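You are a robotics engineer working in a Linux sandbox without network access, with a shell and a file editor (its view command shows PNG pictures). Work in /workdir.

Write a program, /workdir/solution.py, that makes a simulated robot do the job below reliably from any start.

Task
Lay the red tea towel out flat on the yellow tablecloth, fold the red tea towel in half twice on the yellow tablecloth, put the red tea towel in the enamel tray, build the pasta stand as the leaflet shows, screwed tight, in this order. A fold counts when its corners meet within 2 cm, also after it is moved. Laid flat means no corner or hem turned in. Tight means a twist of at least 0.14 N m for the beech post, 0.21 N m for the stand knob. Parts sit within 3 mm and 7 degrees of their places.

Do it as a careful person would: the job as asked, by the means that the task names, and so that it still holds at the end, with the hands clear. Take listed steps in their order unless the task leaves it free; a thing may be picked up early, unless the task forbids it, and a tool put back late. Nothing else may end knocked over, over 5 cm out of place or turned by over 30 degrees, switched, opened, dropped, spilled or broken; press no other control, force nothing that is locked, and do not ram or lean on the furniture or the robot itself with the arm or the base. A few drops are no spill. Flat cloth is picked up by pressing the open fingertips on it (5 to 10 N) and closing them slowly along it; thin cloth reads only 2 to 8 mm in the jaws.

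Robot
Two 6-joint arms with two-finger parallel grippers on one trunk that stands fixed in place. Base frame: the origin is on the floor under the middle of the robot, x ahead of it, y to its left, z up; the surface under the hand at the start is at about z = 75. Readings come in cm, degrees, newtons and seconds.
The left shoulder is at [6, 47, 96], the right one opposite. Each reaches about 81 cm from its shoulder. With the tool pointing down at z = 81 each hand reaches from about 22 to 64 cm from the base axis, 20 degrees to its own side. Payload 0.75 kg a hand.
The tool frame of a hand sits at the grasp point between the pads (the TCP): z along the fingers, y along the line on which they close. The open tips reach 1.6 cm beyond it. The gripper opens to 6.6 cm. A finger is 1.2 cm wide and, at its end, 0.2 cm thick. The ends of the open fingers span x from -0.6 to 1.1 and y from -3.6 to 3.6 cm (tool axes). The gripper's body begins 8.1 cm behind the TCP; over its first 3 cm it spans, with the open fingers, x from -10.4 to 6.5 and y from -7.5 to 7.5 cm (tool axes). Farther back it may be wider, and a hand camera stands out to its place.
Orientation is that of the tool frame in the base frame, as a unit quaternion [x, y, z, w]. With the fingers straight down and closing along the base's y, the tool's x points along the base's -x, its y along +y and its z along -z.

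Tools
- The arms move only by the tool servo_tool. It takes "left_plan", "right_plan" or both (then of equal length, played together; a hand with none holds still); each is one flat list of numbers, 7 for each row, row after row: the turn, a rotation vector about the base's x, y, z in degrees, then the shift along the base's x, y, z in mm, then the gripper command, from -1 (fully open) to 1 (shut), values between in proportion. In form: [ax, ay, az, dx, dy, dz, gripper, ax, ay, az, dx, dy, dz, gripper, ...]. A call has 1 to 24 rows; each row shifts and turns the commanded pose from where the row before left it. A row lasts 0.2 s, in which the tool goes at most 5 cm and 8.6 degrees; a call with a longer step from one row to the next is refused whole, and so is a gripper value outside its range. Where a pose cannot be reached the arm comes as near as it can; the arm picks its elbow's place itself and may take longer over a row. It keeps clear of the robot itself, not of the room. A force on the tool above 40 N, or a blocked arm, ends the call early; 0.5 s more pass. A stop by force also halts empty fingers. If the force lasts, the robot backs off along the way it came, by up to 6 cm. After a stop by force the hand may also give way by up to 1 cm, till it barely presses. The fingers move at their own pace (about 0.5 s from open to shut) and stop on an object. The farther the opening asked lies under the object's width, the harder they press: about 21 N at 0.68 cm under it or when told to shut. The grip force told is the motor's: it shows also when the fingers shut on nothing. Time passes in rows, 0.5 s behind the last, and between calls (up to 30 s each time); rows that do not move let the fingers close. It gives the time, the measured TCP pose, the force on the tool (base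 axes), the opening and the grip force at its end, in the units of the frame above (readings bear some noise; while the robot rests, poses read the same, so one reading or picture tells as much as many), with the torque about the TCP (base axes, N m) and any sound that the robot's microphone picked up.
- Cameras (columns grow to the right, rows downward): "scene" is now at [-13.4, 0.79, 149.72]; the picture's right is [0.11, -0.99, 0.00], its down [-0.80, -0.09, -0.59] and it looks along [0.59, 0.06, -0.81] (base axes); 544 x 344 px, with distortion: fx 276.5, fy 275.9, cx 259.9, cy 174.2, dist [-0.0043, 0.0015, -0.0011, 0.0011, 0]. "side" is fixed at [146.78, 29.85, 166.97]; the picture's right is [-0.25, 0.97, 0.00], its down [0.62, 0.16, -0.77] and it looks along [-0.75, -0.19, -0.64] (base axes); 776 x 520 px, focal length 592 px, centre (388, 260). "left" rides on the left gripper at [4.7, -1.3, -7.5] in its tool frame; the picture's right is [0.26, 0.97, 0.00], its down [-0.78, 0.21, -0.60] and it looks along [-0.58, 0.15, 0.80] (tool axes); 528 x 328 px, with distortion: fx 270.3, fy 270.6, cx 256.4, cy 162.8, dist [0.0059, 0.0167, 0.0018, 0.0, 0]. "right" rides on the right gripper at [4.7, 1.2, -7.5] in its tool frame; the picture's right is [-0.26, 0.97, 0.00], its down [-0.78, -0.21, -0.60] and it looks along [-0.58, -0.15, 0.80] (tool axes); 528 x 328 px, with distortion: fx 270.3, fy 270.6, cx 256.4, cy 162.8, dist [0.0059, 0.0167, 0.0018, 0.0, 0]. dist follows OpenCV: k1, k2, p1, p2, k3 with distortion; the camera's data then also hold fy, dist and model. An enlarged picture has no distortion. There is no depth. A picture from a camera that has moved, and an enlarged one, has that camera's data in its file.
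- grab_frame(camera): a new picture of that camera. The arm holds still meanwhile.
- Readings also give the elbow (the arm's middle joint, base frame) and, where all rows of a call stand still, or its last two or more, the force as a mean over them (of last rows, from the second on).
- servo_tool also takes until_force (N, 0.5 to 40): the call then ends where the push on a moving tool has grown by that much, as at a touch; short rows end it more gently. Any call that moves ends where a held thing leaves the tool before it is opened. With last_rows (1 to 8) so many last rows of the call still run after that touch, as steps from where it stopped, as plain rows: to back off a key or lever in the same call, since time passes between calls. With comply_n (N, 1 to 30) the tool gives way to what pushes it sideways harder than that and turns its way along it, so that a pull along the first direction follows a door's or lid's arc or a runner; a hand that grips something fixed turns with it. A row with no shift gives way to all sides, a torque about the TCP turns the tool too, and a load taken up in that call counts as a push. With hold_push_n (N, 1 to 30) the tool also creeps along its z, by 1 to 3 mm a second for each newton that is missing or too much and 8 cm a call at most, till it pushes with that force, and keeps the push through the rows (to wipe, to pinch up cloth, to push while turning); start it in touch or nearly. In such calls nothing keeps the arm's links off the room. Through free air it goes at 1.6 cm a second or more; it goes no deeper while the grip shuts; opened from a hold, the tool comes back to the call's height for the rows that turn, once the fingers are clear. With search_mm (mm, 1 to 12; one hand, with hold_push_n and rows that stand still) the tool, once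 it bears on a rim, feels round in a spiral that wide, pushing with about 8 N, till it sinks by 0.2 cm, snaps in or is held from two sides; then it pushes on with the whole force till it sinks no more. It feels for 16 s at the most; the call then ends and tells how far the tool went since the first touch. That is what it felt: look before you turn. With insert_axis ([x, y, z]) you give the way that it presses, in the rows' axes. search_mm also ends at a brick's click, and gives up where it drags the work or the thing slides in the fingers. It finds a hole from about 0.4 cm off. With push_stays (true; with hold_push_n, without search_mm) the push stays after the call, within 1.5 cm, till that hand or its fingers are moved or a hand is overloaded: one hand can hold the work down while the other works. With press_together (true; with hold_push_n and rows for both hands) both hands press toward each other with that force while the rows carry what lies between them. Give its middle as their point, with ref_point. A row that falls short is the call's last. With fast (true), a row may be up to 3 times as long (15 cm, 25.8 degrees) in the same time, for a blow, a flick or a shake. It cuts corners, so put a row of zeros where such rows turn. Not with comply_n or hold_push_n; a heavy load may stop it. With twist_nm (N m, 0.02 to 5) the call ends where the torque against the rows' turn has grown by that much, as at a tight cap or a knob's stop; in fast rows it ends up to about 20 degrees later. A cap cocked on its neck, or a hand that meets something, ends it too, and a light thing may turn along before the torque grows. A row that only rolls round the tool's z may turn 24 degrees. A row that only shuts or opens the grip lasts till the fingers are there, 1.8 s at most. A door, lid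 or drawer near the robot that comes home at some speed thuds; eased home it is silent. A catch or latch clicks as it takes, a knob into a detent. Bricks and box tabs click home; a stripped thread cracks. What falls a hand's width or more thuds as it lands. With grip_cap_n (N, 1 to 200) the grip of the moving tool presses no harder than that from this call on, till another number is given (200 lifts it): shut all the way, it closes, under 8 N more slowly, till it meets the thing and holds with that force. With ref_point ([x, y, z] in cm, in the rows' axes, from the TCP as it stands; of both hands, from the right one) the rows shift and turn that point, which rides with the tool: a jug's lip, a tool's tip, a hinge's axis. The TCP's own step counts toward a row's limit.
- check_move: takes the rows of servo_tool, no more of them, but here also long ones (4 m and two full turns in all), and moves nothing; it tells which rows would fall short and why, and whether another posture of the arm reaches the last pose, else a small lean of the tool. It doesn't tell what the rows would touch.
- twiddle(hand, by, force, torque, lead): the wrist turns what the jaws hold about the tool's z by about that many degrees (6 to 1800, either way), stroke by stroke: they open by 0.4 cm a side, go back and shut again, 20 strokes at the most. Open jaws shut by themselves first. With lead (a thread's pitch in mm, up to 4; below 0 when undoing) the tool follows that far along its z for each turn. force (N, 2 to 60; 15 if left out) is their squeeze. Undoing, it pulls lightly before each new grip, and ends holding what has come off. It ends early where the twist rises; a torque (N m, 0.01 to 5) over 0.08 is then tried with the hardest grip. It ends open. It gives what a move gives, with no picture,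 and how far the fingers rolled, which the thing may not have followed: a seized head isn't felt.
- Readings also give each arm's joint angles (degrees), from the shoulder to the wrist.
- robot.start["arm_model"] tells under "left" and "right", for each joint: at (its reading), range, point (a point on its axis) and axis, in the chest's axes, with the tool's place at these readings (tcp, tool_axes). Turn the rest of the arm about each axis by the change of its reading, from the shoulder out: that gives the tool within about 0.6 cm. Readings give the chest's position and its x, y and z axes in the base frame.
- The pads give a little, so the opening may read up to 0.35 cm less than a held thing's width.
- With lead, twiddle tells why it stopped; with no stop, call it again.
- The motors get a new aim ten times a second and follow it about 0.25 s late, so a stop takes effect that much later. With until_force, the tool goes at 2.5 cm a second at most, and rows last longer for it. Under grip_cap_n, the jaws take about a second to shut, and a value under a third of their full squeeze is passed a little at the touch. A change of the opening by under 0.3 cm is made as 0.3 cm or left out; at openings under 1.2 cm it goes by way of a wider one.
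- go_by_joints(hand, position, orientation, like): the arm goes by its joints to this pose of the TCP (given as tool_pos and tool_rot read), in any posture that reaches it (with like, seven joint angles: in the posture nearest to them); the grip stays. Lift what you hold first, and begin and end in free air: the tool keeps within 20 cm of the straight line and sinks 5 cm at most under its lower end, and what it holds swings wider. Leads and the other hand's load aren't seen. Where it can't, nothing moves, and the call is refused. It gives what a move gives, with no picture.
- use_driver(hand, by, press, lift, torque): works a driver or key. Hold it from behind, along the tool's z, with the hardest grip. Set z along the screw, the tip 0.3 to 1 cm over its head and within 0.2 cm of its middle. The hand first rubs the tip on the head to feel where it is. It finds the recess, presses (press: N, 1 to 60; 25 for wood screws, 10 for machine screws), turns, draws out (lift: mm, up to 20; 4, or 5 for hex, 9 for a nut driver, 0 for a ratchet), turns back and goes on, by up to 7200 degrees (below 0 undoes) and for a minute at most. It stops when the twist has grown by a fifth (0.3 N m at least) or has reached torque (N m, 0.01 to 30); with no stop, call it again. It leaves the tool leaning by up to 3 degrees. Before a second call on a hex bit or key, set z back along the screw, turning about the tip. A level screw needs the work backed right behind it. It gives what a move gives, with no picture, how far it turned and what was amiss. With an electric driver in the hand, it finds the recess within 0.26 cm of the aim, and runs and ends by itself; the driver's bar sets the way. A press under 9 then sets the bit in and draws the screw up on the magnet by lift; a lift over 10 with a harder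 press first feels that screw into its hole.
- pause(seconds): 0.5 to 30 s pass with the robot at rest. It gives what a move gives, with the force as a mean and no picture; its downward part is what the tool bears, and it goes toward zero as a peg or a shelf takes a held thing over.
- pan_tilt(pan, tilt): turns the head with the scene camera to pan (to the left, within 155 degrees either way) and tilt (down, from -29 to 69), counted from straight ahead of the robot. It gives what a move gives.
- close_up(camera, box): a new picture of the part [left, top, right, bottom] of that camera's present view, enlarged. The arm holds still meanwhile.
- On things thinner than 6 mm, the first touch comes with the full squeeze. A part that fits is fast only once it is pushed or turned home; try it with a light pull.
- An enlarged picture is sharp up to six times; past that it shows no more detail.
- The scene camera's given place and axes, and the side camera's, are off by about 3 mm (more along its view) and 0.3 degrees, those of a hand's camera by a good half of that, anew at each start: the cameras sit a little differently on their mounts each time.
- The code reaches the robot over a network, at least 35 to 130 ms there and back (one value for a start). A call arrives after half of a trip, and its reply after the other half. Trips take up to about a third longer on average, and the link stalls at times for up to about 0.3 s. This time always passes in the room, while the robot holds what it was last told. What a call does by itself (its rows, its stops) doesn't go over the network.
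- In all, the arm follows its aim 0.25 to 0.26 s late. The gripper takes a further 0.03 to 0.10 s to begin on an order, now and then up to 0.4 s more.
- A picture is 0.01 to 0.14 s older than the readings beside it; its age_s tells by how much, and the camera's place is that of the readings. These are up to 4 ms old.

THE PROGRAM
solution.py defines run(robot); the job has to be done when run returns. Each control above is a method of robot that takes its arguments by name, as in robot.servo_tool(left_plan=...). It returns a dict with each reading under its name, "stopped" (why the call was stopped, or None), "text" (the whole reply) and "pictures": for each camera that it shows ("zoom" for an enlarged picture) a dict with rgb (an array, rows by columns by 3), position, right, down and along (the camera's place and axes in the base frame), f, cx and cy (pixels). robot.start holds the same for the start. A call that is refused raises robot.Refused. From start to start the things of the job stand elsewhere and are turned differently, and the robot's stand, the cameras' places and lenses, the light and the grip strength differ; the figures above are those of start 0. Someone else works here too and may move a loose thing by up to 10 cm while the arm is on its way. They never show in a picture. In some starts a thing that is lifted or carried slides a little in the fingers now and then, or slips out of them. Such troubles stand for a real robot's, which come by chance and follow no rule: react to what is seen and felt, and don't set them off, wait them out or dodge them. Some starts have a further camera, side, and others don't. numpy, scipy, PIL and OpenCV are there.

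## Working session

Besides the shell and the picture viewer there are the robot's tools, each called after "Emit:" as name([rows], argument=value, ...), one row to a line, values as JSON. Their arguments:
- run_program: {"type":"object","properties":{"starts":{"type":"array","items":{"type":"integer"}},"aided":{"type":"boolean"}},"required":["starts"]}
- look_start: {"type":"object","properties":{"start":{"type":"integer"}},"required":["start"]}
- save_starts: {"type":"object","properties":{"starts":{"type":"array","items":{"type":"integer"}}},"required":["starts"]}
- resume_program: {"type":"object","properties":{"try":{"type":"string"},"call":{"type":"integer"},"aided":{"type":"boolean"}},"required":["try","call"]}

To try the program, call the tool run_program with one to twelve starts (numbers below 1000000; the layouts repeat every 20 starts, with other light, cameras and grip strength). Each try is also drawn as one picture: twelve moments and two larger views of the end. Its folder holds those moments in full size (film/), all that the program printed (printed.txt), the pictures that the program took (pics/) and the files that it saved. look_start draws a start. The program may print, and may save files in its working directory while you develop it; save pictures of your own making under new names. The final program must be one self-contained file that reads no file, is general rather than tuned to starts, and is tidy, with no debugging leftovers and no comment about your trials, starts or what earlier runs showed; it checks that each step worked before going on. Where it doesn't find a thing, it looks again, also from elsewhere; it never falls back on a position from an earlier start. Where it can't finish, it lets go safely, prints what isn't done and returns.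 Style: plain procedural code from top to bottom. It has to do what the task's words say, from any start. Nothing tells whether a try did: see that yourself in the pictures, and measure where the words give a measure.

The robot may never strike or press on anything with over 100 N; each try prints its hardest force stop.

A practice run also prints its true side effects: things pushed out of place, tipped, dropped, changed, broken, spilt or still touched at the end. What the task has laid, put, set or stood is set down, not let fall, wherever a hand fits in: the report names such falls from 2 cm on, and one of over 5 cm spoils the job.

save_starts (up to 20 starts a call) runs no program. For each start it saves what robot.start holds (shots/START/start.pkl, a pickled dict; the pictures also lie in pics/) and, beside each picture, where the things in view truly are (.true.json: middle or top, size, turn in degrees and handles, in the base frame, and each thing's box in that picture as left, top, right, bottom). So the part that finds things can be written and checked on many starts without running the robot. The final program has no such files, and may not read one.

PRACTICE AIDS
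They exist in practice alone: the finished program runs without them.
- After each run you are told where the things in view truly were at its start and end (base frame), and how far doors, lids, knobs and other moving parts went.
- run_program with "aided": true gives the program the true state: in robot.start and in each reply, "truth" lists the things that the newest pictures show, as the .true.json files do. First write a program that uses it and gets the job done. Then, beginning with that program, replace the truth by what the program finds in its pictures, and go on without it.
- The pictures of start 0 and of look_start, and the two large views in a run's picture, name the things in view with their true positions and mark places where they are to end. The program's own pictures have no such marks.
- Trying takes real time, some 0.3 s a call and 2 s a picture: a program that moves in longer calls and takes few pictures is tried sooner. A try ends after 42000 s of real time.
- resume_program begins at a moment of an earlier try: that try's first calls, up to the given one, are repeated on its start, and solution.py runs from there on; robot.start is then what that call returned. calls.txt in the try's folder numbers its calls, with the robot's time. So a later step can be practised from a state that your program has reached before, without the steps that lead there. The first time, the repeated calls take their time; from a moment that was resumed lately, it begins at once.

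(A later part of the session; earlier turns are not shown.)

```bash
cd /workdir; wc -l src/*.py; cat src/towel.py
```

```text
    91 src/_e.py
   169 src/cloth.py
   417 src/core.py
    58 src/dev.py
    34 src/e1.py
    30 src/e10.py
    36 src/e11.py
    31 src/e12.py
    25 src/e13.py
    21 src/e14.py
    37 src/e15.py
    42 src/e16.py
    22 src/e17.py
    49 src/e18.py
    43 src/e19.py
    28 src/e2.py
    27 src/e20.py
    26 src/e21.py
     5 src/e22.py
    14 src/e23.py
     7 src/e24.py
     9 src/e25.py
     5 src/e26.py
    17 src/e27.py
     8 src/e28.py
    11 src/e29.py
    33 src/e3.py
    15 src/e30.py
    16 src/e31.py
     6 src/e32.py
    20 src/e33.py
     8 src/e34.py
    15 src/e35.py
     4 src/e36.py
     7 src/e37.py
    71 src/e38.py
    12 src/e39.py
    40 src/e4.py
     5 src/e40.py
    11 src/e41.py
     8 src/e42.py
    15 src/e43.py
     4 src/e44.py
     7 src/e45.py
     8 src/e46.py
     6 src/e47.py
    18 src/e48.py
    24 src/e49.py
    71 src/e5.py
    26 src/e50.py
    23 src/e51.py
    34 src/e52.py
    19 src/e53.py
     8 src/e54.py
     8 src/e55.py
     9 src/e56.py
    18 src/e57.py
    15 src/e58.py
    56 src/e6.py
    24 src/e7.py
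    23 src/e8.py
    25 src/e9.py
    35 src/exp1.py
    26 src/exp2.py
    41 src/main.py
   222 src/parts.py
    13 src/s1.py
     5 src/s10.py
     8 src/s2.py
    27 src/s3.py
     8 src/s4.py
    16 src/s5.py
    14 src/s6.py
    44 src/s7.py
    11 src/s8.py
    10 src/s9.py
   642 src/stand.py
     5 src/t1.py
    15 src/t2.py
    29 src/t3.py
    26 src/t4.py
   766 src/towel.py
   355 src/vision.py
    65 src/x.py
  4357 total


# ---------------------------------------------------------------- handling the towel

FINGERTIP = vec(0.35, 0, TIP)
INSET = 1.6  # how far from its ends an edge is held
BITE = {1: 4.7, 2: 4.0}
LEAD = {1: 0.0, 2: 0.4}
SPARE = {1: vec(0.8, 1.1), 2: vec(0.15, 0.15)}
ASKEW = -6
DIAGONAL, LEAD_YAW, DIP = 36.5, 66, 48
OVERHANG = 5.5  # how far the folded towel's corners stand out over the table's side when they are taken
SQUEEZE = 8  # N; a harder grip snags the cloth


def fingertips(hand, point, height, yaw, tilt=None):
    """The tool pose with the fingertips at that height over point, closing across yaw; the fingers lean only as far as the reach asks.

    With a tilt, the hand is tipped away from the robot by that, or by as much as keeps it clear of the robot.
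    """
    point = at_height(point, TABLE + height)
    out = bearing(point - shoulder(hand))
    toward = out + wrap(yaw - out, 180) * (height < 1 or tilt is not None)
    least = 3 * max(height - 38, 0) - 3 * max(21 - apart(point, shoulder(hand)), 0) * (1 < height < 15 and tilt is None)
    tipped = LEVEL if tilt is None else rot((0, np.clip(6 * (26.3 - point[0]), tilt, 32), 0))
    for lean in range(32 if hand == "right" and height < 1 else int(least), 84, 2):
        R = tipped @ rot(lean * heading(toward - 90)) @ tool(yaw)
        if norm(point - R @ (FINGERTIP + 20 * UP) - shoulder(hand)) < REACH - np.clip(1.7 - height / 12, 1, 1.5):
            break
    return point - R @ FINGERTIP, R


def tips(hand):
    p, R = pose(hand)
    return p + R @ FINGERTIP


def yaw_of(hand):
    return bearing(pose(hand)[1][:, 1]) - 90


def on_table(x, y):
    """A place on the tablecloth, counted from the table's edge and from the board with the stand's parts."""
    return vec(S["edge"] + x, S["board"] + y, TABLE)


def approach(goals, opening):
    """Brings the hands to a little above their poses, and makes sure that the towel still lies as last seen."""
    travel({hand: (p - 0.7 * at_height(R[:, 2], 0) + 4 * UP, R) for hand, (p, R) in goals.items()}, TABLE + 8, opening=opening)
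    need(not vacated(S["towel"]), "the towel has been moved")


def descend(goals):
    """Lowers the fingertips to their poses 0.7 cm over the towel; leaning fingers slide forward as they press, and stay back by that."""
    reach({hand: (p - 0.7 * at_height(R[:, 2], 0), R) for hand, (p, R) in goals.items()}, 0.4, 2.0)


def hover(goals):
    approach(goals, 0)
    descend(goals)


def bear(plans, push, **options):
    """Plays rows, {hand: rows}, while the fingertips keep up a push on the cloth."""
    stopped = call("servo_tool", **{hand + "_plan": rows for hand, rows in plans.items()}, hold_push_n=push, insert_axis=[0, 0, -1], **options)["stopped"]
    hs('bear')
    for hand in plans:
        pushed(hand, -UP)
    return not stopped


def press(slopes, push):
    """Presses the open fingertips on the cloth, and turns each hand till its closing line has its slope, {hand: degrees}."""
    for k in range(4):
        lines = {hand: pose(hand)[1][:, 1] for hand in slopes}
        turns = {hand: turn_onto(y, unit(at_height(y, 0)) + np.radians(slopes[hand]) * UP) for hand, y in lines.items()}
        if k and all(norm(rotvec(turns[hand])) < 0.4 and S["force"][hand][2] > 0.7 * push for hand in slopes):
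            break
        bear({hand: row((ORIGIN, LEVEL), (ORIGIN, turn), S["grip"][hand], 8 / max(norm(rotvec(turn)), 8)) + still([S["grip"][hand]] * (2 if k else 4))
              for hand, turn in turns.items()}, push, push_stays=True)


def close_along(drifts, push, gentle, lead):
    """Shuts the pressed fingers slowly, those of the gentle hands with less force; each hand goes along by its drift for each cm that they shut."""
    for _ in range(3):
        start = max(S["opening"][hand] for hand in drifts)
        openings = [start, *np.arange(start - 0.55, 1.2, -0.55), 0]
        plans = {hand: [row((ORIGIN, LEVEL), ((a - max(b, 0.6) + 2 * lead * (a == start)) * drift, LEVEL), max(b, 1.25 * (hand in gentle)))
                        for a, b in zip(openings, openings[1:])] for hand, drift in drifts.items()}
        if bear({hand: sum(rows, []) + [0.0] * 6 + rows[-1][6:] for hand, rows in plans.items()}, push):
            break
    if gentle:
        bear({hand: still([0] * 3) for hand in gentle}, 1.5, grip_cap_n=SQUEEZE)
    S["grip"].update(dict.fromkeys(drifts, 0))


def unjam(hands, most=0.45):
    """Cloth that stands crosswise keeps the jaws from gripping; it falls in line when they open a little and shut again."""
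    for _ in range(2):
        jammed = [hand for hand in hands if S["opening"][hand] > most + angle(pose(hand)[1][:, 2], -UP) / 120]
        if jammed:
            bear({hand: still([2.2, 0]) for hand in jammed}, 5)


def closing_along(way, point, hand):
    """The yaw at which a hand's jaws close along a way at that point."""
    return bearing(way) + (90 if angle(way, heading(bearing(point - shoulder(hand)) - 60)) < 130 else -90)


def cloth_at(m, point):
    """The map of the towel round point; against the white tray only its red checks tell."""
    return m["checks" if point[2] > TABLE else "towel"]


def edge_off(hand, point, inward):
    """How much farther inward than point the hand's own camera shows the towel's edge."""
    shown = places(np.argwhere(cloth_at(table_map(look(hand), point[2] + 0.2), point))) - point
    along = (shown @ inward)[(abs(shown @ np.cross(UP, inward)) < 0.8) & (abs(shown @ inward) < 2.5)]
    off = np.percentile(along, 3) - 0.15 if len(along) > 25 else 0.0
    log('edge off', hand, off, len(along))
    return off * (abs(off) < 1.6)


def gather(edges, layers=1, gentle=(), bite=5.4, lead=0.0, exact=False):
    """Takes the cloth by its edge, {hand: (point, the way inward)}: one finger pins it that far in, and the other sweeps the edge up to that."""
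    goals, slopes, gap = {}, {}, min(OPEN - bite, 1.3)
    for hand, (point, inward) in edges.items():
        goals[hand] = fingertips(hand, point + (bite - gap) / 2 * inward, 0.7, closing_along(inward, point, max(edges)))
        slopes[hand] = max(0.8 * layers - 0.3, 0) * np.sign(goals[hand][1][:, 1] @ inward)
    approach(goals, bite + gap)
    descend({hand: (p + (exact and edge_off(hand, *edges[hand])) * edges[hand][1], R) for hand, (p, R) in goals.items()})
    press(slopes, 7)
    hs("pressed"); peek(layers == 2)
    close_along({hand: inward / 2 for hand, (_, inward) in edges.items()}, 7, gentle, lead)
    need(min(S["opening"][hand] for hand in edges) > 0.15, "a hand did not get hold of the towel")


def rub(points, yaw, tilt=None):
    """Takes the pressed fingertips to their points, {hand: point}."""
    goals = {hand: fingertips(hand, point, 0.7, yaw, tilt) for hand, point in points.items()}
    follow(lines({hand: [(p + (tips(hand)[2] - TABLE - 0.7) * UP, R)] for hand, (p, R) in goals.items()}, 0.9),
           rest=0, hold_push_n=4, insert_axis=[0, 0, -1], push_stays=True)
    for hand in points:
        pushed(hand, -UP)


def stroke(path, turn=0.0):
    """The left hand presses its shut fingertips on the towel and slides it along the path, turning with it."""
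    yaws = bearing(path[0] - shoulder("left")) + turn * np.linspace(-0.5, 0.5, len(path))
    hover({"left": fingertips("left", path[0], 0.7, yaws[0])})
    bear({"left": still([0] * 5)}, 4, push_stays=True)
    for point, yaw in [*zip(path[1:], yaws[1:]), (path[-1], yaws[-1])]:
        if apart(point, tips("left")) > 0.7:
            rub({"left": point}, yaw)
            hs('stroked')
    rise(["left"], TABLE + 5, rest=0)


def let_go(*hands, width=5.0):
    S["grip"].update(dict.fromkeys(hands, width))
    call("servo_tool", **{hand + "_plan": still([width]) for hand in hands}, grip_cap_n=200)


def aside(*hands):
    """Takes hands just out of the scene camera's view of the towel."""
    spots = dict(left=(vec(25, 13, -3), tool(25)), right=(vec(20, 35, -3), tool(70)))
    goals = {hand: (shoulder(hand) + p, R) for hand, (p, R) in spots.items() if hand in hands and norm(shoulder(hand) + p - pose(hand)[0]) > 3}
    if goals:
        travel(goals, TABLE + 9, 4.7)


def let_down():
    """Sets down on the table what the hands may still hold of the towel, and takes them aside."""
    heights = {hand: tips(hand)[2] - TABLE for hand in HANDS if S["grip"][hand] == 0 and S["opening"][hand] > 0.08}
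    if max(heights.values(), default=0) > 4.5:
        aside(*(hand for hand in HANDS if hand not in heights))
        by = (on_table(8, 11) - tips(max(heights))) * (max(heights.values()) > 12)
        carry({hand: [fingertips(hand, tips(hand) + by, h, yaw_of(hand)) for h in (height, 3)] for hand, height in heights.items()}, 3)
    if heights:
        let_go(*heights)
    aside(*HANDS)


def see_table():
    return look("scene", box_corners((20, 68), (4, 62), (TABLE,)))


def vacated(outline):
    """Whether bare tablecloth now shows within the outline of a thing."""
    bare = table_map(see_table(), outline[0, 2])["bare"]
    within = cv2.erode(filled(cells(outline), bare).astype(np.uint8), disc(0.6))
    log('vacated', within[bare].sum() * CELL ** 2)
    return within[bare].sum() * CELL ** 2 > 12


def towel_in(pic):
    """The towel's outline and middle, its corners counter-clockwise from the near right one, and the most that is missing of their tips."""
    m = table_map(pic)
    shown = m["towel"].astype(np.uint8)
    outline = S["towel"] = places(largest(shown))
    need(len(outline) > 100, "the towel is not to be seen")
    corners = places(four_corners(cells(outline)))
    corners, cut = sharp_corners(outline, np.roll(corners, -np.argmin(corners[:, 0] + corners[:, 1]), 0))
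    middle = places(cv2.minMaxLoc(cv2.distanceTransform(shown, cv2.DIST_L2, 3))[3][::-1])
    tw('seen', corners)
    return dict(map=m, outline=outline, middle=middle, corners=corners, cut=cut)


def see_towel():
    let_down()
    return towel_in(see_table())


def see_tray():
    let_down()
    tray = tray_in(see_table())
    if not tray:
        park()
        tray = tray_in(look("scene", box_corners((20, 75), (25, 76), (TABLE,))))
    log('tray', tray)
    need(tray, "the tray is not to be seen")
    return tray


def area_in(outline):
    return cv2.contourArea(outline[:, :2].astype(np.float32))


def same_place(tray, other, within):
    return apart(tray[0], other[0]) < within and abs(wrap(tray[1] - other[1], 180)) < 5 * within


def move_tray(goal):
    """Slides the tray by its wall to the goal, turning it where it is farthest from the board, and notes where it first stood."""
    tray = see_tray()
    if not same_place(tray, goal, 2):
        middle, yaw = min(tray, goal, key=lambda at: at[0][1])
        clear = vec(middle[0], 0.3 * middle[1] + 0.7 * max(tray[0][1], goal[0][1]), TABLE), yaw
        steps = zip(*([*np.linspace(a, b, 5), *np.linspace(b, c, 5)[1:]] for a, b, c in zip(tray, clear, goal)))
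        (p, R), *path = [(at_height(middle + heading(yaw + 90) * TRAY[1] / 2, TABLE + RIM + 0.3), tool(yaw)) for middle, yaw in steps]
        travel({"left": (p + 4 * UP, R)}, TABLE + 10, opening=3.4)
        need(not vacated(rectangle(tray[0] + RIM * UP, tray[1], TRAY)), "the tray has been moved")
        reach({"left": (p, R)}, step=1.5)
        S.setdefault("home", tray)
        grip("left", 0)
        carry({"left": path}, 1.2)
        let_go("left", width=3)
        need(same_place(see_tray(), goal, 2), "the tray did not come along")


def both(steps, step=2.5, exact=False, tilt=None, **options):
    """Both hands carry the towel; each step gives the places of the right and the left fingertips."""
    paths = {hand: [fingertips(hand, pair[k], pair[k][2] - TABLE, bearing(pair[1] - pair[0]) + S["twist"][hand], tilt) for pair in steps]
             for k, hand in enumerate(("right", "left"))}
    need(carry(paths, step, **options), "the towel slipped from a hand")
    for _ in range(2 * exact):
        hs('  exact?')
        paths = {hand: path[-1:] for hand, path in paths.items() if norm(pose(hand)[0] - path[-1][0]) > 0.4}
        need(not paths or carry(paths, 1.0), "the towel slipped from a hand")


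def both_tips():
    return np.array([tips("right"), tips("left")])


def raised(pair, x, height):
    """Two places on the table, moved ahead by x and lifted to height; either may differ between the two."""
    return np.c_[pair[:, 0] + x, pair[:, 1], np.zeros(2) + TABLE + height]


def take_edge(towel, inset):
    """Both hands gather the near edge and lift it; the left end may be rolled in, and is taken that far from its side."""
    corners = towel["corners"]
    v = unit(corners[3] - corners[0])
    u = np.cross(v, UP)
    ahead, beside = (towel["outline"] - corners[0]) @ u, (towel["outline"] - corners[0]) @ v
    right = corners[0] + (INSET + beside[(abs(ahead - 5.4) < 1) & (beside < 4)].max(initial=0)) * v
    gather(dict(right=(right, u), left=(corners[3] - inset * v, u)), 1, HANDS)
    unjam(HANDS)
    hs('pinched')
    S["twist"] = {hand: wrap(yaw_of(hand) - bearing(tips("left") - tips("right"))) for hand in HANDS}
    held, back = both_tips(), min(both_tips()[:, 0].min() - S["edge"] - 0.5, 7)
    both([raised(held, -0.5, 1.5)], 1.2, rest=0)
    both([raised(held, -back / 2, 4.5), raised(held, -back, 6)], 1.2, True)


def level_pair(x, y, span):
    return np.array([on_table(x, y), on_table(x, y + span)])


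def spread(most):
    """Moves the left hand away from the right one till both feel the pull of the edge between them; returns the span at which it is just taut."""
< truncated lines 379-557 >
...edge."""
    corners, outline = towel["corners"], towel["outline"]
    v = unit(corners[2] - corners[1])
    across = outline[abs((outline - corners[1]) @ np.cross(UP, v) - back) < 1]
    right = (across - corners[1:3].mean(0)) @ v < 0
    need(right.any() and not right.all(), "the towel's sides are not to be seen")
    return np.array([across[right].mean(0), across[~right].mean(0)])


def take_far_edge(towel, length, layers):
    """Both hands gather the far edge at its ends and draw the near end up onto the table by it; returns the span between them."""
    corners = towel["corners"]
    v = unit(corners[2] - corners[1])
    inward = np.cross(UP, v)
    pair = corners[1] + np.outer((sides_at(towel, 3) - corners[1]) @ v + vec(INSET, -2 * INSET), v)
    pair = np.array([edge_at(towel["outline"], point, inward) - 0.1 * inward for point in pair])
    log('planned', pair[:, :2].ravel())
    gather(dict(right=(pair[0], inward), left=(pair[1], inward)), layers, bite=BITE[layers], lead=LEAD[layers], exact=True)
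    hs('shut'); peek(layers == 2)
    if layers == 1:
        unjam(HANDS)
    else:
        unjam(["left"], 0.95)
        follow(lines({hand: [(pose(hand)[0] + 0.5 * UP, pose(hand)[1])] for hand in HANDS}, 0.13))
        hs('bear'); peek(True)
    hs('pinched'); tw('pinched'); log('lean', angle(pose('right')[1][:, 2], -UP))
    S["twist"] = dict.fromkeys(HANDS, 0)
    span = min(apart(*pair), (tips("left") - tips("right")) @ v + 0.3)
    pair = level_pair(0, INSET + 1.2, span)
    both([raised(both_tips(), 0.5, 1.5), raised(both_tips(), 2, 5), raised(pair, 0.85 * length - 1.8, 0.2 * length + 5.4)], 1.2, True)
    both([raised(pair, length / 2 + 6, 0.32 * length)], 1.2)
    S['span'] = span; checkpoint('drawn%d' % layers)
    return span


def near_corners():
    """The corners of the end that trails from the hands."""
    outline = towel_in(see_table())["outline"]
    return np.array([outline[outline @ way < (outline @ way).min() + 0.15].mean(0) - 0.2 * way for way in (heading(40), heading(-45))])


def lower_half(pair):
    """How far the towel's near edge and its crease lie ahead of two places, or None."""
    m, v = table_map(see_table()), unit(pair[1] - pair[0])
    u, beside = np.cross(v, UP), np.arange(-2, apart(*pair) + 3, 0.3)
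    found = []
    for ahead, beyond in ((np.arange(4, -7, -0.1), ~m["towel"]), (np.arange(8, 25, 0.1), m["bare"])):
        grid = cells(pair[0] + beside[:, None, None] * v + ahead[:, None] * u)[..., ::-1]
        towel, beyond = (sample(mask.astype(np.float32), grid) > 0.5 for mask in (m["towel"], beyond))
        rows, steps = np.nonzero(towel[:, :-18] & towel[:, 10:-8] & ~towel[:, 11:-7] & beyond[:, 14:-4] & beyond[:, 18:])
        if len(rows) < 12:
            return None
        line = least_squares(lambda c: np.polyval(c, beside[rows]) - ahead[steps + 10], (0, 0), loss="soft_l1", f_scale=0.2).x
        found.append(np.polyval(line, (0, apart(*pair))))
    return found


def swing_over(span, length, aside_by, tilt, spare):
    """Carries the edge that the hands hold over the end that trails from them, anew with a wider or narrower swing till the crease is at half the length."""
    near = near_corners()
    hs('drawn'); tw('drawn'); errs('drawn'); log('near', near[:, :2].ravel(), 'span', span)
    v = unit(near[1] - near[0])
    pair, u = near[1] - np.outer(2 * INSET + aside_by + vec(span, 0), v), np.cross(v, UP)
    radii = length / 2 - 5.85 + 0.6 * spare
    for _ in range(4):
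        arc = [(length / 2 - radii * heading(a)[0], np.maximum((radii - 0.8) * heading(a)[1], 1.6)) for a in (85, 62, 40, 20, 0)]
        both([raised(pair + np.outer(along, u), 0, height) for along, height in arc], 1.2, True, tilt)
        edge, crease = lower_half(pair) or (np.zeros(2), length / 2 - spare)
        pair = pair + np.outer(edge, u)
        excess = crease + spare - edge - length / 2
        log('SWING', radii, 'edge', edge, 'excess', excess, 'along', (both_tips() - pair) @ u)
        excess = (excess + excess.mean()) / 2
        if (abs(excess) < (0.55, 0.4)).all():
            break
        radii = np.clip(length / 2 - (both_tips() - pair) @ u + 1.3 * excess, length / 2 - 9, length / 2 - 2)
    hs('low'); tw('low')
    let_go(*HANDS, width=3.2)


def turn_out_hem(back):
    """The edge that was held lies rolled up; it unrolls when both hands slide the folded towel out over the table's edge and back."""
    for _ in range(4):
        towel = see_towel()
        errs('released'); checkpoint('released')
        corners, sides = towel["corners"], sides_at(towel, 3.5)
        pair = sides + np.outer((2.3, -0.13 * apart(*sides)), unit(sides[1] - sides[0]))
        if apart(pair[0], shoulder("right")) < REACH + 10.8:
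            break
        stroke(inside_corner(corners, 0) + np.array([ORIGIN, on_table(0.8, 1.2) - corners[0]]))
    hover({hand: fingertips(hand, point, 0.7, 90) for hand, point in zip(("right", "left"), pair)})
    bear({hand: still([0] * 5) for hand in HANDS}, 4, push_stays=True)
    errs('pressed')
    for x in (1.3, back):
        rub(dict(zip(("right", "left"), level_pair(x, 3.8, apart(*pair) + 0.7))), 90, 0)
        hs('slid'); tw('slid')
    rise(HANDS, TABLE + 5, rest=0)


def measures(towel, *size, within=2.5):
    """The towel, which has to have that length and width."""
    log('sides', sides_of(towel["corners"]), towel["cut"], area_in(towel["outline"]) / np.prod(size)); errs('now')
    need(abs(sides_of(towel["corners"]) - np.tile(size, 2)).max() < within, "the towel does not lie evenly")
    return towel


def fold_once():
    """Lays the towel's far half over its near one."""
    length, width = TOWEL
    measures(see_towel(), length, width)
    swing_over(take_far_edge(push_out(length), length, 1) - 0.4, length, 0.5, -20, SPARE[1])
    attempt(turn_out_hem, 14.5)


def fold_again():
    """Folds the doubled towel in half; the outer layer has the longer way round the crease."""
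    length, width = TOWEL[1], TOWEL[0] / 2
    measures(see_towel(), length, width)
    swing_over(take_far_edge(push_out(length), length, 2), length, 0.2, 9, SPARE[2])
    attempt(turn_out_hem, 16.5)


def turn_round():
    """Drags the once folded towel round by the left end of its crease, till its right side faces the robot."""
    corners = measures(see_towel(), TOWEL[0] / 2, TOWEL[1], within=4.5)["corners"]
    stroke([inside_corner(corners, 2), *(on_table(*at) for at in TURN)], -60)


def pat(corner, inward):
    """Presses down a corner that a grip has left curled up."""
    yaw, floor = bearing(corner - shoulder("left")), corner[2] - TABLE
    travel({"left": fingertips("left", corner + 3 * inward, floor + 3.5, yaw, 0)}, TABLE + 8, opening=0, rest=0)
    for far in (2.6, 1.5):
        carry({"left": [fingertips("left", corner + at * inward, floor + height, yaw, 0) for at, height in ((far + 0.5, 2), (far, 0.9))]}, 1.0, 0)
        bear({"left": still([0] * 3)}, 3)
        hs('pat')
    rise(["left"], TABLE + 5, rest=0)
    errs('PATTED')


def from_above(point, yaw):
    """A picture of the left hand's camera from straight over point, looking on toward yaw."""
    R = tool(yaw, -22)
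    travel({"left": (point + 30 * UP - R @ S["mount"]["left"]["eye"], R)}, TABLE + 8, opening=OPEN, rest=3)
    return look("left")


def see_layers(corner, inward, beside, fold):
    """Looks at a corner of the folded towel; returns the corner, how far the top layer ends short of it, and how much more than half the length lies under that."""
    half, yaw = TOWEL[fold - 1] / 2, closing_along(inward, corner, "left")
    m = table_map(from_above(corner + 2 * beside + (half - 5) * inward - 7 * heading(yaw), yaw), corner[2] + 0.3)
    outline = places(largest(cloth_at(m, corner)), corner[2])
    edge = edge_at(outline, edge_at(outline, corner + 3.5 * inward, beside) + 3 * beside, inward)
    over = apart(edge, edge_at(outline, edge, -inward)) - half
    least = max(over - 0.5, -0.6)
    short = (np.angle(stripes_at(m, edge, inward, 4.2) / S["stripes"][fold]) / (2 * np.pi) * STRIPE - least) % STRIPE + least
    return edge - 3 * beside, short, over


def jog(edge, way, short):
    """One finger pins what shows beyond the top layer at that point of the edge, and the other draws the top layer up to it."""
    inset, wide, slope = max(0.25, short - 1.6), 5.0, 5
    by = min(short - inset + 0.7, 2.3)
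    R = rot(slope * np.cross(way, UP)) @ tool(closing_along(way, edge, "left"))
    p = edge + (inset + wide / 2 + 0.15) * way - R @ FINGERTIP
    travel({"left": (p - 1.5 * way + 4.5 * UP, R)}, TABLE + 8, opening=wide)
    p = p + edge_off("left", edge, way) * way
    for height in (2.5, 0.6):
        reach({"left": (p + height * UP, R)}, 0.3, 1.5)
    hs('down')
    press({"left": slope * np.sign(R[:, 1] @ way)}, 6)
    hs('pressed'); peek(True)
    S["grip"]["left"] = wide - by
    bear({"left": sum((row((ORIGIN, LEVEL), (-by / 8 * way, LEVEL), wide - by * k / 4) for k in range(1, 5)), [])}, 6)
    peek(True)
    shift("left", 2.5 * UP + 0.6 * way, rest=0)


def even_up(k, crease, fold, floor=0.0):
    """Makes the layers meet at the towel's corner k, which lies across that fold from the corner crease; tells whether they do."""
    corners = see_towel()["corners"] + floor * UP
    beside = unit(corners[crease - 2] - corners[k])
    inward = np.cross(beside, UP) * np.sign(np.cross(beside, UP) @ (corners[crease] - corners[k]))
    corner = see_layers(corners[k], inward, beside, fold)[0]
    pat(corner, unit(inward + beside))
    for last in [False] * 4 + [True]:
        corner, short, over = see_layers(corner, inward, beside, fold)
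        if last or short < 1:
            return short < 1.3 + S["leeway"] and over < 0.7 + S["leeway"] / 2
        jog(corner + 4 * beside, unit(inward - 0.4 * (fold - 1) * beside), short)


def see_packet():
    """The corners of the twice folded towel."""
    towel = see_towel()
    size = np.sort(cv2.minAreaRect(towel["outline"][:, :2].astype(np.float32))[1])
    log('packet', size); errs('now')
    need(abs(size - np.sort(TOWEL) / 2 - 0.5).max() < 3, "the towel is not folded evenly")
    return towel["corners"]


def slide_to_side():
    """Slides the folded towel to the table's left side, its four corners ahead, till they stand out over it; returns where to take them."""
    for _ in range(5):
        pic = from_above(on_table(-2, 58), 0)
        m = table_map(pic, TABLE)
        side = S.setdefault("side", step_in(m, m["tints"][1], 1, (on_table(3, 55), (S["edge"] + 18, AREA[1][1] - 1, TABLE))))
        corners = towel_in(pic)["corners"] if m["towel"].sum() * CELL ** 2 > 150 else see_packet()
        yaw = bearing(corners[3] - corners[0])
        tip = corners[0] + (TOWEL[0] / 2 - 0.2) * heading(yaw)
        start, end = tip - (OVERHANG + 1.4) * heading(yaw + DIAGONAL), vec(S["edge"] + 8.5, side - 1.2, TABLE)
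        log('overhang', side, 'tip', tip, 'yaw', yaw, end - start)
        if abs(tip[1] - side - OVERHANG) < 1.2 and abs(start[0] - end[0]) < 3:
            return vec(tip[0] + 1.6, side + 1.6, TABLE - 0.6)
        back = max(start[1] - end[1], 0) * heading(90)
        stroke(np.linspace(start, end, 3) - back, np.clip(LEAD_YAW - yaw, -apart(start, end), apart(start, end)))
    raise Failed("the towel's corners do not stand out over the table's side")


def take_stack():
    """The left hand takes the four corners by their faces, one finger under them, and lifts the towel till it hangs from them."""
    point, before = slide_to_side(), vec(-6, 1.5, 0)
    for yaw in range(20, 70, 2):
        R = rot(-75 * heading(yaw)) @ tool(yaw)
        if posture("left", point + vec(0, 1.2, -1.2) - R @ FINGERTIP, R) is not None:
            break
    travel({"left": (point + before - R @ FINGERTIP, R)}, TABLE + 16, opening=OPEN)
    log('yaw', yaw); hs('before'); sz('before', point, 12); peek(True)
    reach({"left": (point - R @ FINGERTIP, R)}, 0.3, 1.2)
    hs('round'); sz('round', point, 12); peek(True); tw('round')
    if grip("left", 0, grip_cap_n=SQUEEZE) < 0.15:
        let_go("left", width=OPEN)
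        shift("left", before)
        raise Failed("the hand did not get hold of the towel's corners")
    hs('clamped'); sz('clamped', point, 12); peek(True); errs('CLAMPED')
    path = [(point + vec(0, -back, up), rot(dip * heading(10)) @ R) for back, up, dip in ((0, 3, 10), (2, 9, DIP), (7, 25, DIP))]
    need(carry({"left": [(p - R @ FINGERTIP, R) for p, R in path]}, 1.5), "the towel slipped from the hand")
    hs('hangs'); sz('hangs', point + 10 * UP, 18); errs('HANGS'); tw('hangs')


def lay_in_tray():
    """Lifts the folded towel by its corners and lays it down trailing along the tray's diagonal."""
    tray = see_tray()
    take_stack()
    middle, yaw = tray_in(see_table()) or tray
    log('tray', middle, yaw)
    held, R, back = tips("left"), pose("left")[1], -heading(yaw + DIAGONAL)
    start, end = at_height(middle + 13.5 * back, held[2]), middle - 7.2 * back + (0.8 + angle(R[:, 2], -UP) / 20) * UP
    R = rot((yaw - LEAD_YAW) * UP) @ R
    for way in ([start], [at_height(start, TABLE + 21.5), (start + end) / 2 - 1.5 * UP], [end]):
        need(carry({"left": [(p - R @ FINGERTIP, R) for p in way]}, 1.2, rest=3), "the towel slipped from the hand")
        hs('carried'); sz('carried', middle + 8 * UP, 18); errs('CARRIED'); tw('carried')
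    let_go("left", width=2.4)
    shift("left", -5 * R[:, 2], step=1.0)
    sz('in', middle, 13); errs('IN'); tw('in')


def in_tray():
    middle, yaw = see_tray()
    outline = places(largest(table_map(see_table(), TABLE + 1)["checks"]))
    log('in tray', abs((outline - middle) @ rot(yaw * UP)).max(0))
    return len(outline) and (abs((outline - middle) @ rot(yaw * UP))[:, :2] < vec(*TRAY) / 2 + 1.8).all()


def fold_and_stow():
    """Slides the tray aside to make room for the towel's steps, and back after them."""
    S["leeway"] = S.get("leeway", -0.1) + 0.1
    attempt(move_tray, (on_table(31.5, TOWEL[1] + 10.5 + TRAY[0] / 2), 90))
    attempt(lay_flat, tries=10)
    attempt(fold_once)
    checkpoint('fold1')
    attempt(turn_round)
    checkpoint('turned')
    need(attempt(even_up, 3, 0, 1) and attempt(even_up, 2, 1, 1), "the corners do not meet after the first fold")
    checkpoint('even1')
    attempt(fold_again)
    checkpoint('fold2')
    see_packet()
    need(attempt(even_up, 3, 2, 2), "the corners do not meet after the second fold")
    checkpoint('even2')
    attempt(lay_in_tray)
    checkpoint('in')
    need(in_tray(), "the towel is not in the tray")
    attempt(move_tray, S["home"])
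    need(attempt(even_up, 2, 1, 2, 0.4) and in_tray(), "the corners do not meet in the tray")


def tidy_towel():
    let_down()
    S["edge"], S["board"] = free_area(table_map(see_table(), TABLE))
    log('edge', S["edge"], S["board"])
    try:
        attempt(fold_and_stow, tries=6)
    finally:
        if "home" in S:
            attempt(move_tray, S["home"])
    checkpoint('towel'); errs('END')
```

```bash
cd /workdir; sed -n 272,462p src/towel.py
```

```text
    """Both hands gather the near edge and lift it; the left end may be rolled in, and is taken that far from its side."""
    corners = towel["corners"]
    v = unit(corners[3] - corners[0])
    u = np.cross(v, UP)
    ahead, beside = (towel["outline"] - corners[0]) @ u, (towel["outline"] - corners[0]) @ v
    right = corners[0] + (INSET + beside[(abs(ahead - 5.4) < 1) & (beside < 4)].max(initial=0)) * v
    gather(dict(right=(right, u), left=(corners[3] - inset * v, u)), 1, HANDS)
    unjam(HANDS)
    hs('pinched')
    S["twist"] = {hand: wrap(yaw_of(hand) - bearing(tips("left") - tips("right"))) for hand in HANDS}
    held, back = both_tips(), min(both_tips()[:, 0].min() - S["edge"] - 0.5, 7)
    both([raised(held, -0.5, 1.5)], 1.2, rest=0)
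    both([raised(held, -back / 2, 4.5), raised(held, -back, 6)], 1.2, True)


def level_pair(x, y, span):
    return np.array([on_table(x, y), on_table(x, y + span)])


def spread(most):
    """Moves the left hand away from the right one till both feel the pull of the edge between them; returns the span at which it is just taut."""
    way, felt, pull = unit(at_height(tips("left") - tips("right"), 0)), [], np.zeros(2)
    while apart(tips("left"), tips("right")) < most and (pull < (2, 1.2)).any():
        need(not shift("left", 1.0 * way)["stopped"] and min(S["opening"].values()) > 0.08, "the towel slipped from a hand")
        felt.append(vec(S["force"]["right"] @ way, -S["force"]["left"] @ way))
        pull = felt[-1] - np.median(felt[:-1] or felt, 0)
        hs('spread')
    return apart(tips("left"), tips("right")) - max(pull.min(), 0) / 8 + 0.1


# ---------------------------------------------------------------- laying flat and folding

FLING = ((10, 0.8, 37.5), (20, 1.6, 37.5), (25, 2, 37.2), (25, 2, 34.5), (22, 2, 27), (18, 2, 20), (13, 2, 14), (9, 2, 9), (5, 1.5, 5.5), (1.5, 1.5, 4), (-2, 1.5, 3.8))
TURN = ((27.4, 28), (33.5, 25.3), (37.3, 21), (37.5, 16))


def is_flat(towel):
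    short = np.tile(TOWEL, 2) - sides_of(towel["corners"])
    log('flat?', short, towel["cut"], area_in(towel["outline"]) / np.prod(TOWEL))
    return towel["cut"] < 1.2 and short.max() < 2.2 and area_in(towel["outline"]) > 0.9 * np.prod(TOWEL)


def lies_along(towel):
    """Whether the towel lies at about its full length, with a short edge toward the robot."""
    corners = towel["corners"]
    return (sides_of(corners) > (29.5, 0, 25, 11)).all() and abs(bearing(corners[1] - corners[0])) < 45


def tip_of(towel, way):
    """The point of the towel that lies farthest that way, and the way inward from it."""
    outline = towel["outline"]
    tip = outline[np.argmax(outline @ way)]
    return tip, unit(outline[abs(np.linalg.norm(outline - tip, axis=1) - 5) < 1].mean(0) - tip)


def draw_out(by):
    """Lifts the towel by what the left hand holds and lays it down trailing, that far off its usual place; returns the tip that hung lowest."""
    held, yaw, start = tips("left"), yaw_of("left"), on_table(-1.5, 8) + by
    up = [(held, 3, yaw), (0.7 * held + 0.3 * start, 25, yaw), (0.2 * held + 0.8 * start, 46, 90), (start, 46, 90)]
    for way in (up, [(start + run * heading(8), 46 - 0.9 * run, 100) for run in (23, 47)]):
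        need(carry({"left": [fingertips("left", *at) for at in way]}, rest=4), "the towel slipped from the hand")
    hs('rope')
    return tip_of(towel_in(see_table()), heading(190))


def take_diagonal(towel):
    """Gets two opposite corners out of a heap: what hangs lowest is a corner, and what hangs lowest from a corner is the opposite one."""
    way, by, goal = heading(np.random.uniform(-60, 20)), ORIGIN, on_table(4, 2)
    gather(dict(left=(towel["middle"] - 2.4 * way, way)), 0, HANDS, 5.7)
    for k in range(7):
        tip, inward = draw_out(by)
        if k == 0 or apart(tip, tips("left")) < 36 + 4 * (S["opening"]["left"] > 0.33):
            gather(dict(left=tip_of(see_towel(), heading(190 + 35 * (-1) ** k))), 1, HANDS)
            by = ORIGIN
        elif apart(tip, goal) > 3:
            by = by + goal - tip
        else:
            return gather(dict(right=(tip, heading(np.clip(bearing(inward), -10, 12)))), 1, HANDS)
    raise Failed("no corner of the towel came free")


def take_corners(towel):
    """Draws the towel up over the table's edge by its diagonal, which lays out its other corners, and takes the one next to the right hand's."""
    take_diagonal(towel)
    hs('pinched')
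    S["twist"] = dict.fromkeys(HANDS, 0)
    ways = dict(right=((tips("right"), 4), (on_table(6, 4), 26), (on_table(4.5, 2.5), 31)), left=((on_table(41, 14), 8), (on_table(36, 20), 26), (on_table(24, 34), 31)))
    need(carry({hand: [fingertips(hand, *at, 95) for at in way] for hand, way in ways.items()}), "the towel slipped from a hand")
    both([raised(level_pair(4.5, 2.5, 39), 0, 31)], rest=5)
    sv('diag')
    both([raised(level_pair(4.5, 2.5, span), x, height) for span, x, height in ((39, -6.5, 31), (39, -6.5, 21), (39, 0, 13), (39, 9, 9), (33, 17, 6))], 1.8)
    let_go("left")
    aside("left")
    gather(dict(left=tip_of(towel_in(see_table()), heading(215))), 1, HANDS)
    hs('pinched')
    need(carry({"left": [fingertips("left", tips("left") + vec(4, 3, 0), 8, 100)]}), "the towel slipped from the hand")


def fling_out():
    """Hangs the towel by the edge that the hands hold and swings it out onto the tablecloth, so that this edge falls over the table's."""
    pair = level_pair(3.7, 3, min(apart(*both_tips()) - 0.5, 19))
    both([raised(pair, 8, 14), raised(pair, 8, 28), raised(pair, 0, 37.5)], 3.5)
    pair[1] = pair[0] + vec(-1, spread(TOWEL[1] - 3.5), 0)
    both([raised(pair, 0, 37.5)], 1.5)
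    call("pause", seconds=1.0)
    hs('hang'); tw('hang', None, 0)
    both([raised(pair + vec(0, y, 0), x, height) for x, y, height in FLING], 14.5, fast=True)
    let_go(*HANDS)
    attempt(draw_up, TOWEL[0])


def draw_on(corners, by):
    """Draws the towel away from the robot by the middle of its far edge."""
    start = corners[1:3].mean(0) - 1.5 * np.cross(unit(corners[2] - corners[1]), UP)
    stroke([start, start + np.clip(by, 2, 12) * heading(0)])


def draw_up(length):
    """Draws the towel's near edge up over the table's edge, which turns out hems and corners."""
    corners = see_towel()["corners"]
    draw_on(corners, S["edge"] + 2.5 + length * unit(corners[2] - corners[1])[1] - corners[1:3, 0].min())


def inside_corner(corners, k):
    return corners[k] + 2 * (unit(corners[k - 1] - corners[k]) + unit(corners[k - 3] - corners[k]))


def bring_near():
    """Slides the towel till both hands can take its near edge, and returns what is seen of it then."""
    goal = on_table(3.2, 2.6)
    for _ in range(5):
        towel = see_towel()
        corners = towel["corners"]
        if corners[::3, 0].min() < goal[0] - 1.9:
            draw_on(corners, goal[0] + 1 - corners[::3, 0].min())
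        elif apart(corners[0], shoulder("right")) > apart(goal, shoulder("right")) + 1.5 or corners[0, 1] < goal[1] - 1.6:
            leading = 3 * (bearing(goal - corners[0]) % 360 < 150)
            stroke(inside_corner(corners, leading) + np.array([ORIGIN, goal - corners[0]]), -np.clip(bearing(corners[1] - corners[0]), -35, 35))
        else:
            return towel
    raise Failed("the towel is not where both hands reach it")


def lay_flat():
    """Shakes the towel out by its near edge; if that is not free, or four such shakes have not helped, by two corners."""
    towel = see_towel()
    if not (lies_along(towel) and is_flat(towel)):
        S["shakes"] = (S.get("shakes", 0) + 1) % 5 * lies_along(towel)
        if S["shakes"]:
            take_edge(bring_near(), 4.2 if S["shakes"] == 3 else 2.2)
        else:
            take_corners(towel)
        fling_out()
        towel = see_towel()
        need(lies_along(towel) and is_flat(towel), "the towel does not lie flat")
    S["shakes"], S["stripes"] = 0, {fold: stripes_along(towel, fold) for fold in (1, 2)}
    checkpoint('flat')


def slide(corners, goal, turn):
    """Strokes the towel till its far right corner is at goal; the fingers press where that also turns it by about that much."""
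    middle, best = corners.mean(0), (np.inf, None)
    inner = np.array([inside_corner(corners, k) for k in range(4)])
    for start in np.linspace(np.linspace(inner[0], inner[1], 17), np.linspace(inner[3], inner[2], 17), 25).reshape(-1, 3):
        end, arm = goal + rot(turn * UP) @ (start - corners[1]), start - middle
        off = np.radians(wrap(bearing(end - start) - bearing(arm)))
        turned = off - 2 * np.arctan(np.tan(off / 2) * np.exp(-norm(end - start) * norm(arm) / (norm(arm) ** 2 + (0.29 * apart(*corners[::2])) ** 2)))
        ahead = ((corners - start) @ unit(end - start)).max()
        cost = abs(np.degrees(turned) - turn) + 0.7 * max(ahead - 12, 0) + 0.05 * ahead + max(apart(start, shoulder("left")) - 55, 0)
        if end[0] > S["edge"] + 2.2 and cost < best[0]:
            best = cost, [start, end]
    log("slide", turn, best[0], *np.ravel(best[1] or [])[[0, 1, 3, 4]])
    need(best[1], "the towel cannot be slid into place")
    stroke(best[1], np.clip(turn, -35, 35))


def push_out(length):
    """Slides the towel out over the table's edge, a little askew, till the right hand reaches its far edge; returns what is seen of it then."""
    for _ in range(6):
        towel = see_towel()
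        corners = towel["corners"]
        yaw = bearing(corners[2] - corners[1]) - 90
        centre = shoulder("right") + 2.3 * heading(yaw) + 11 * heading(yaw + 90)
        goal = on_table(0, 0.9)
        goal[0] = min(centre[0] + np.sqrt(max((REACH - 2.3) ** 2 - (goal[1] - centre[1]) ** 2, 0)), S["edge"] + 0.7 * length)
        lying = (goal[0] - S["edge"] + (corners[2, 0] - corners[1, 0]) / 2) / heading(yaw)[0]
        log('out', yaw, goal, lying / length, apart(corners[1], centre))
        if abs(yaw + 3) > 9 or corners[1, 0] > goal[0] + (17 if lying > 0.46 * length else 5):
            slide(corners, on_table(np.clip(corners[1, 0] - S["edge"] - 11, 0.78 * length, length + 2), 0.9), ASKEW - yaw)
        elif corners[1, 0] > goal[0] + 5:
            slide(corners, goal - vec(0.3, 0.7, 0), np.clip(ASKEW - yaw, -4, 0))
```

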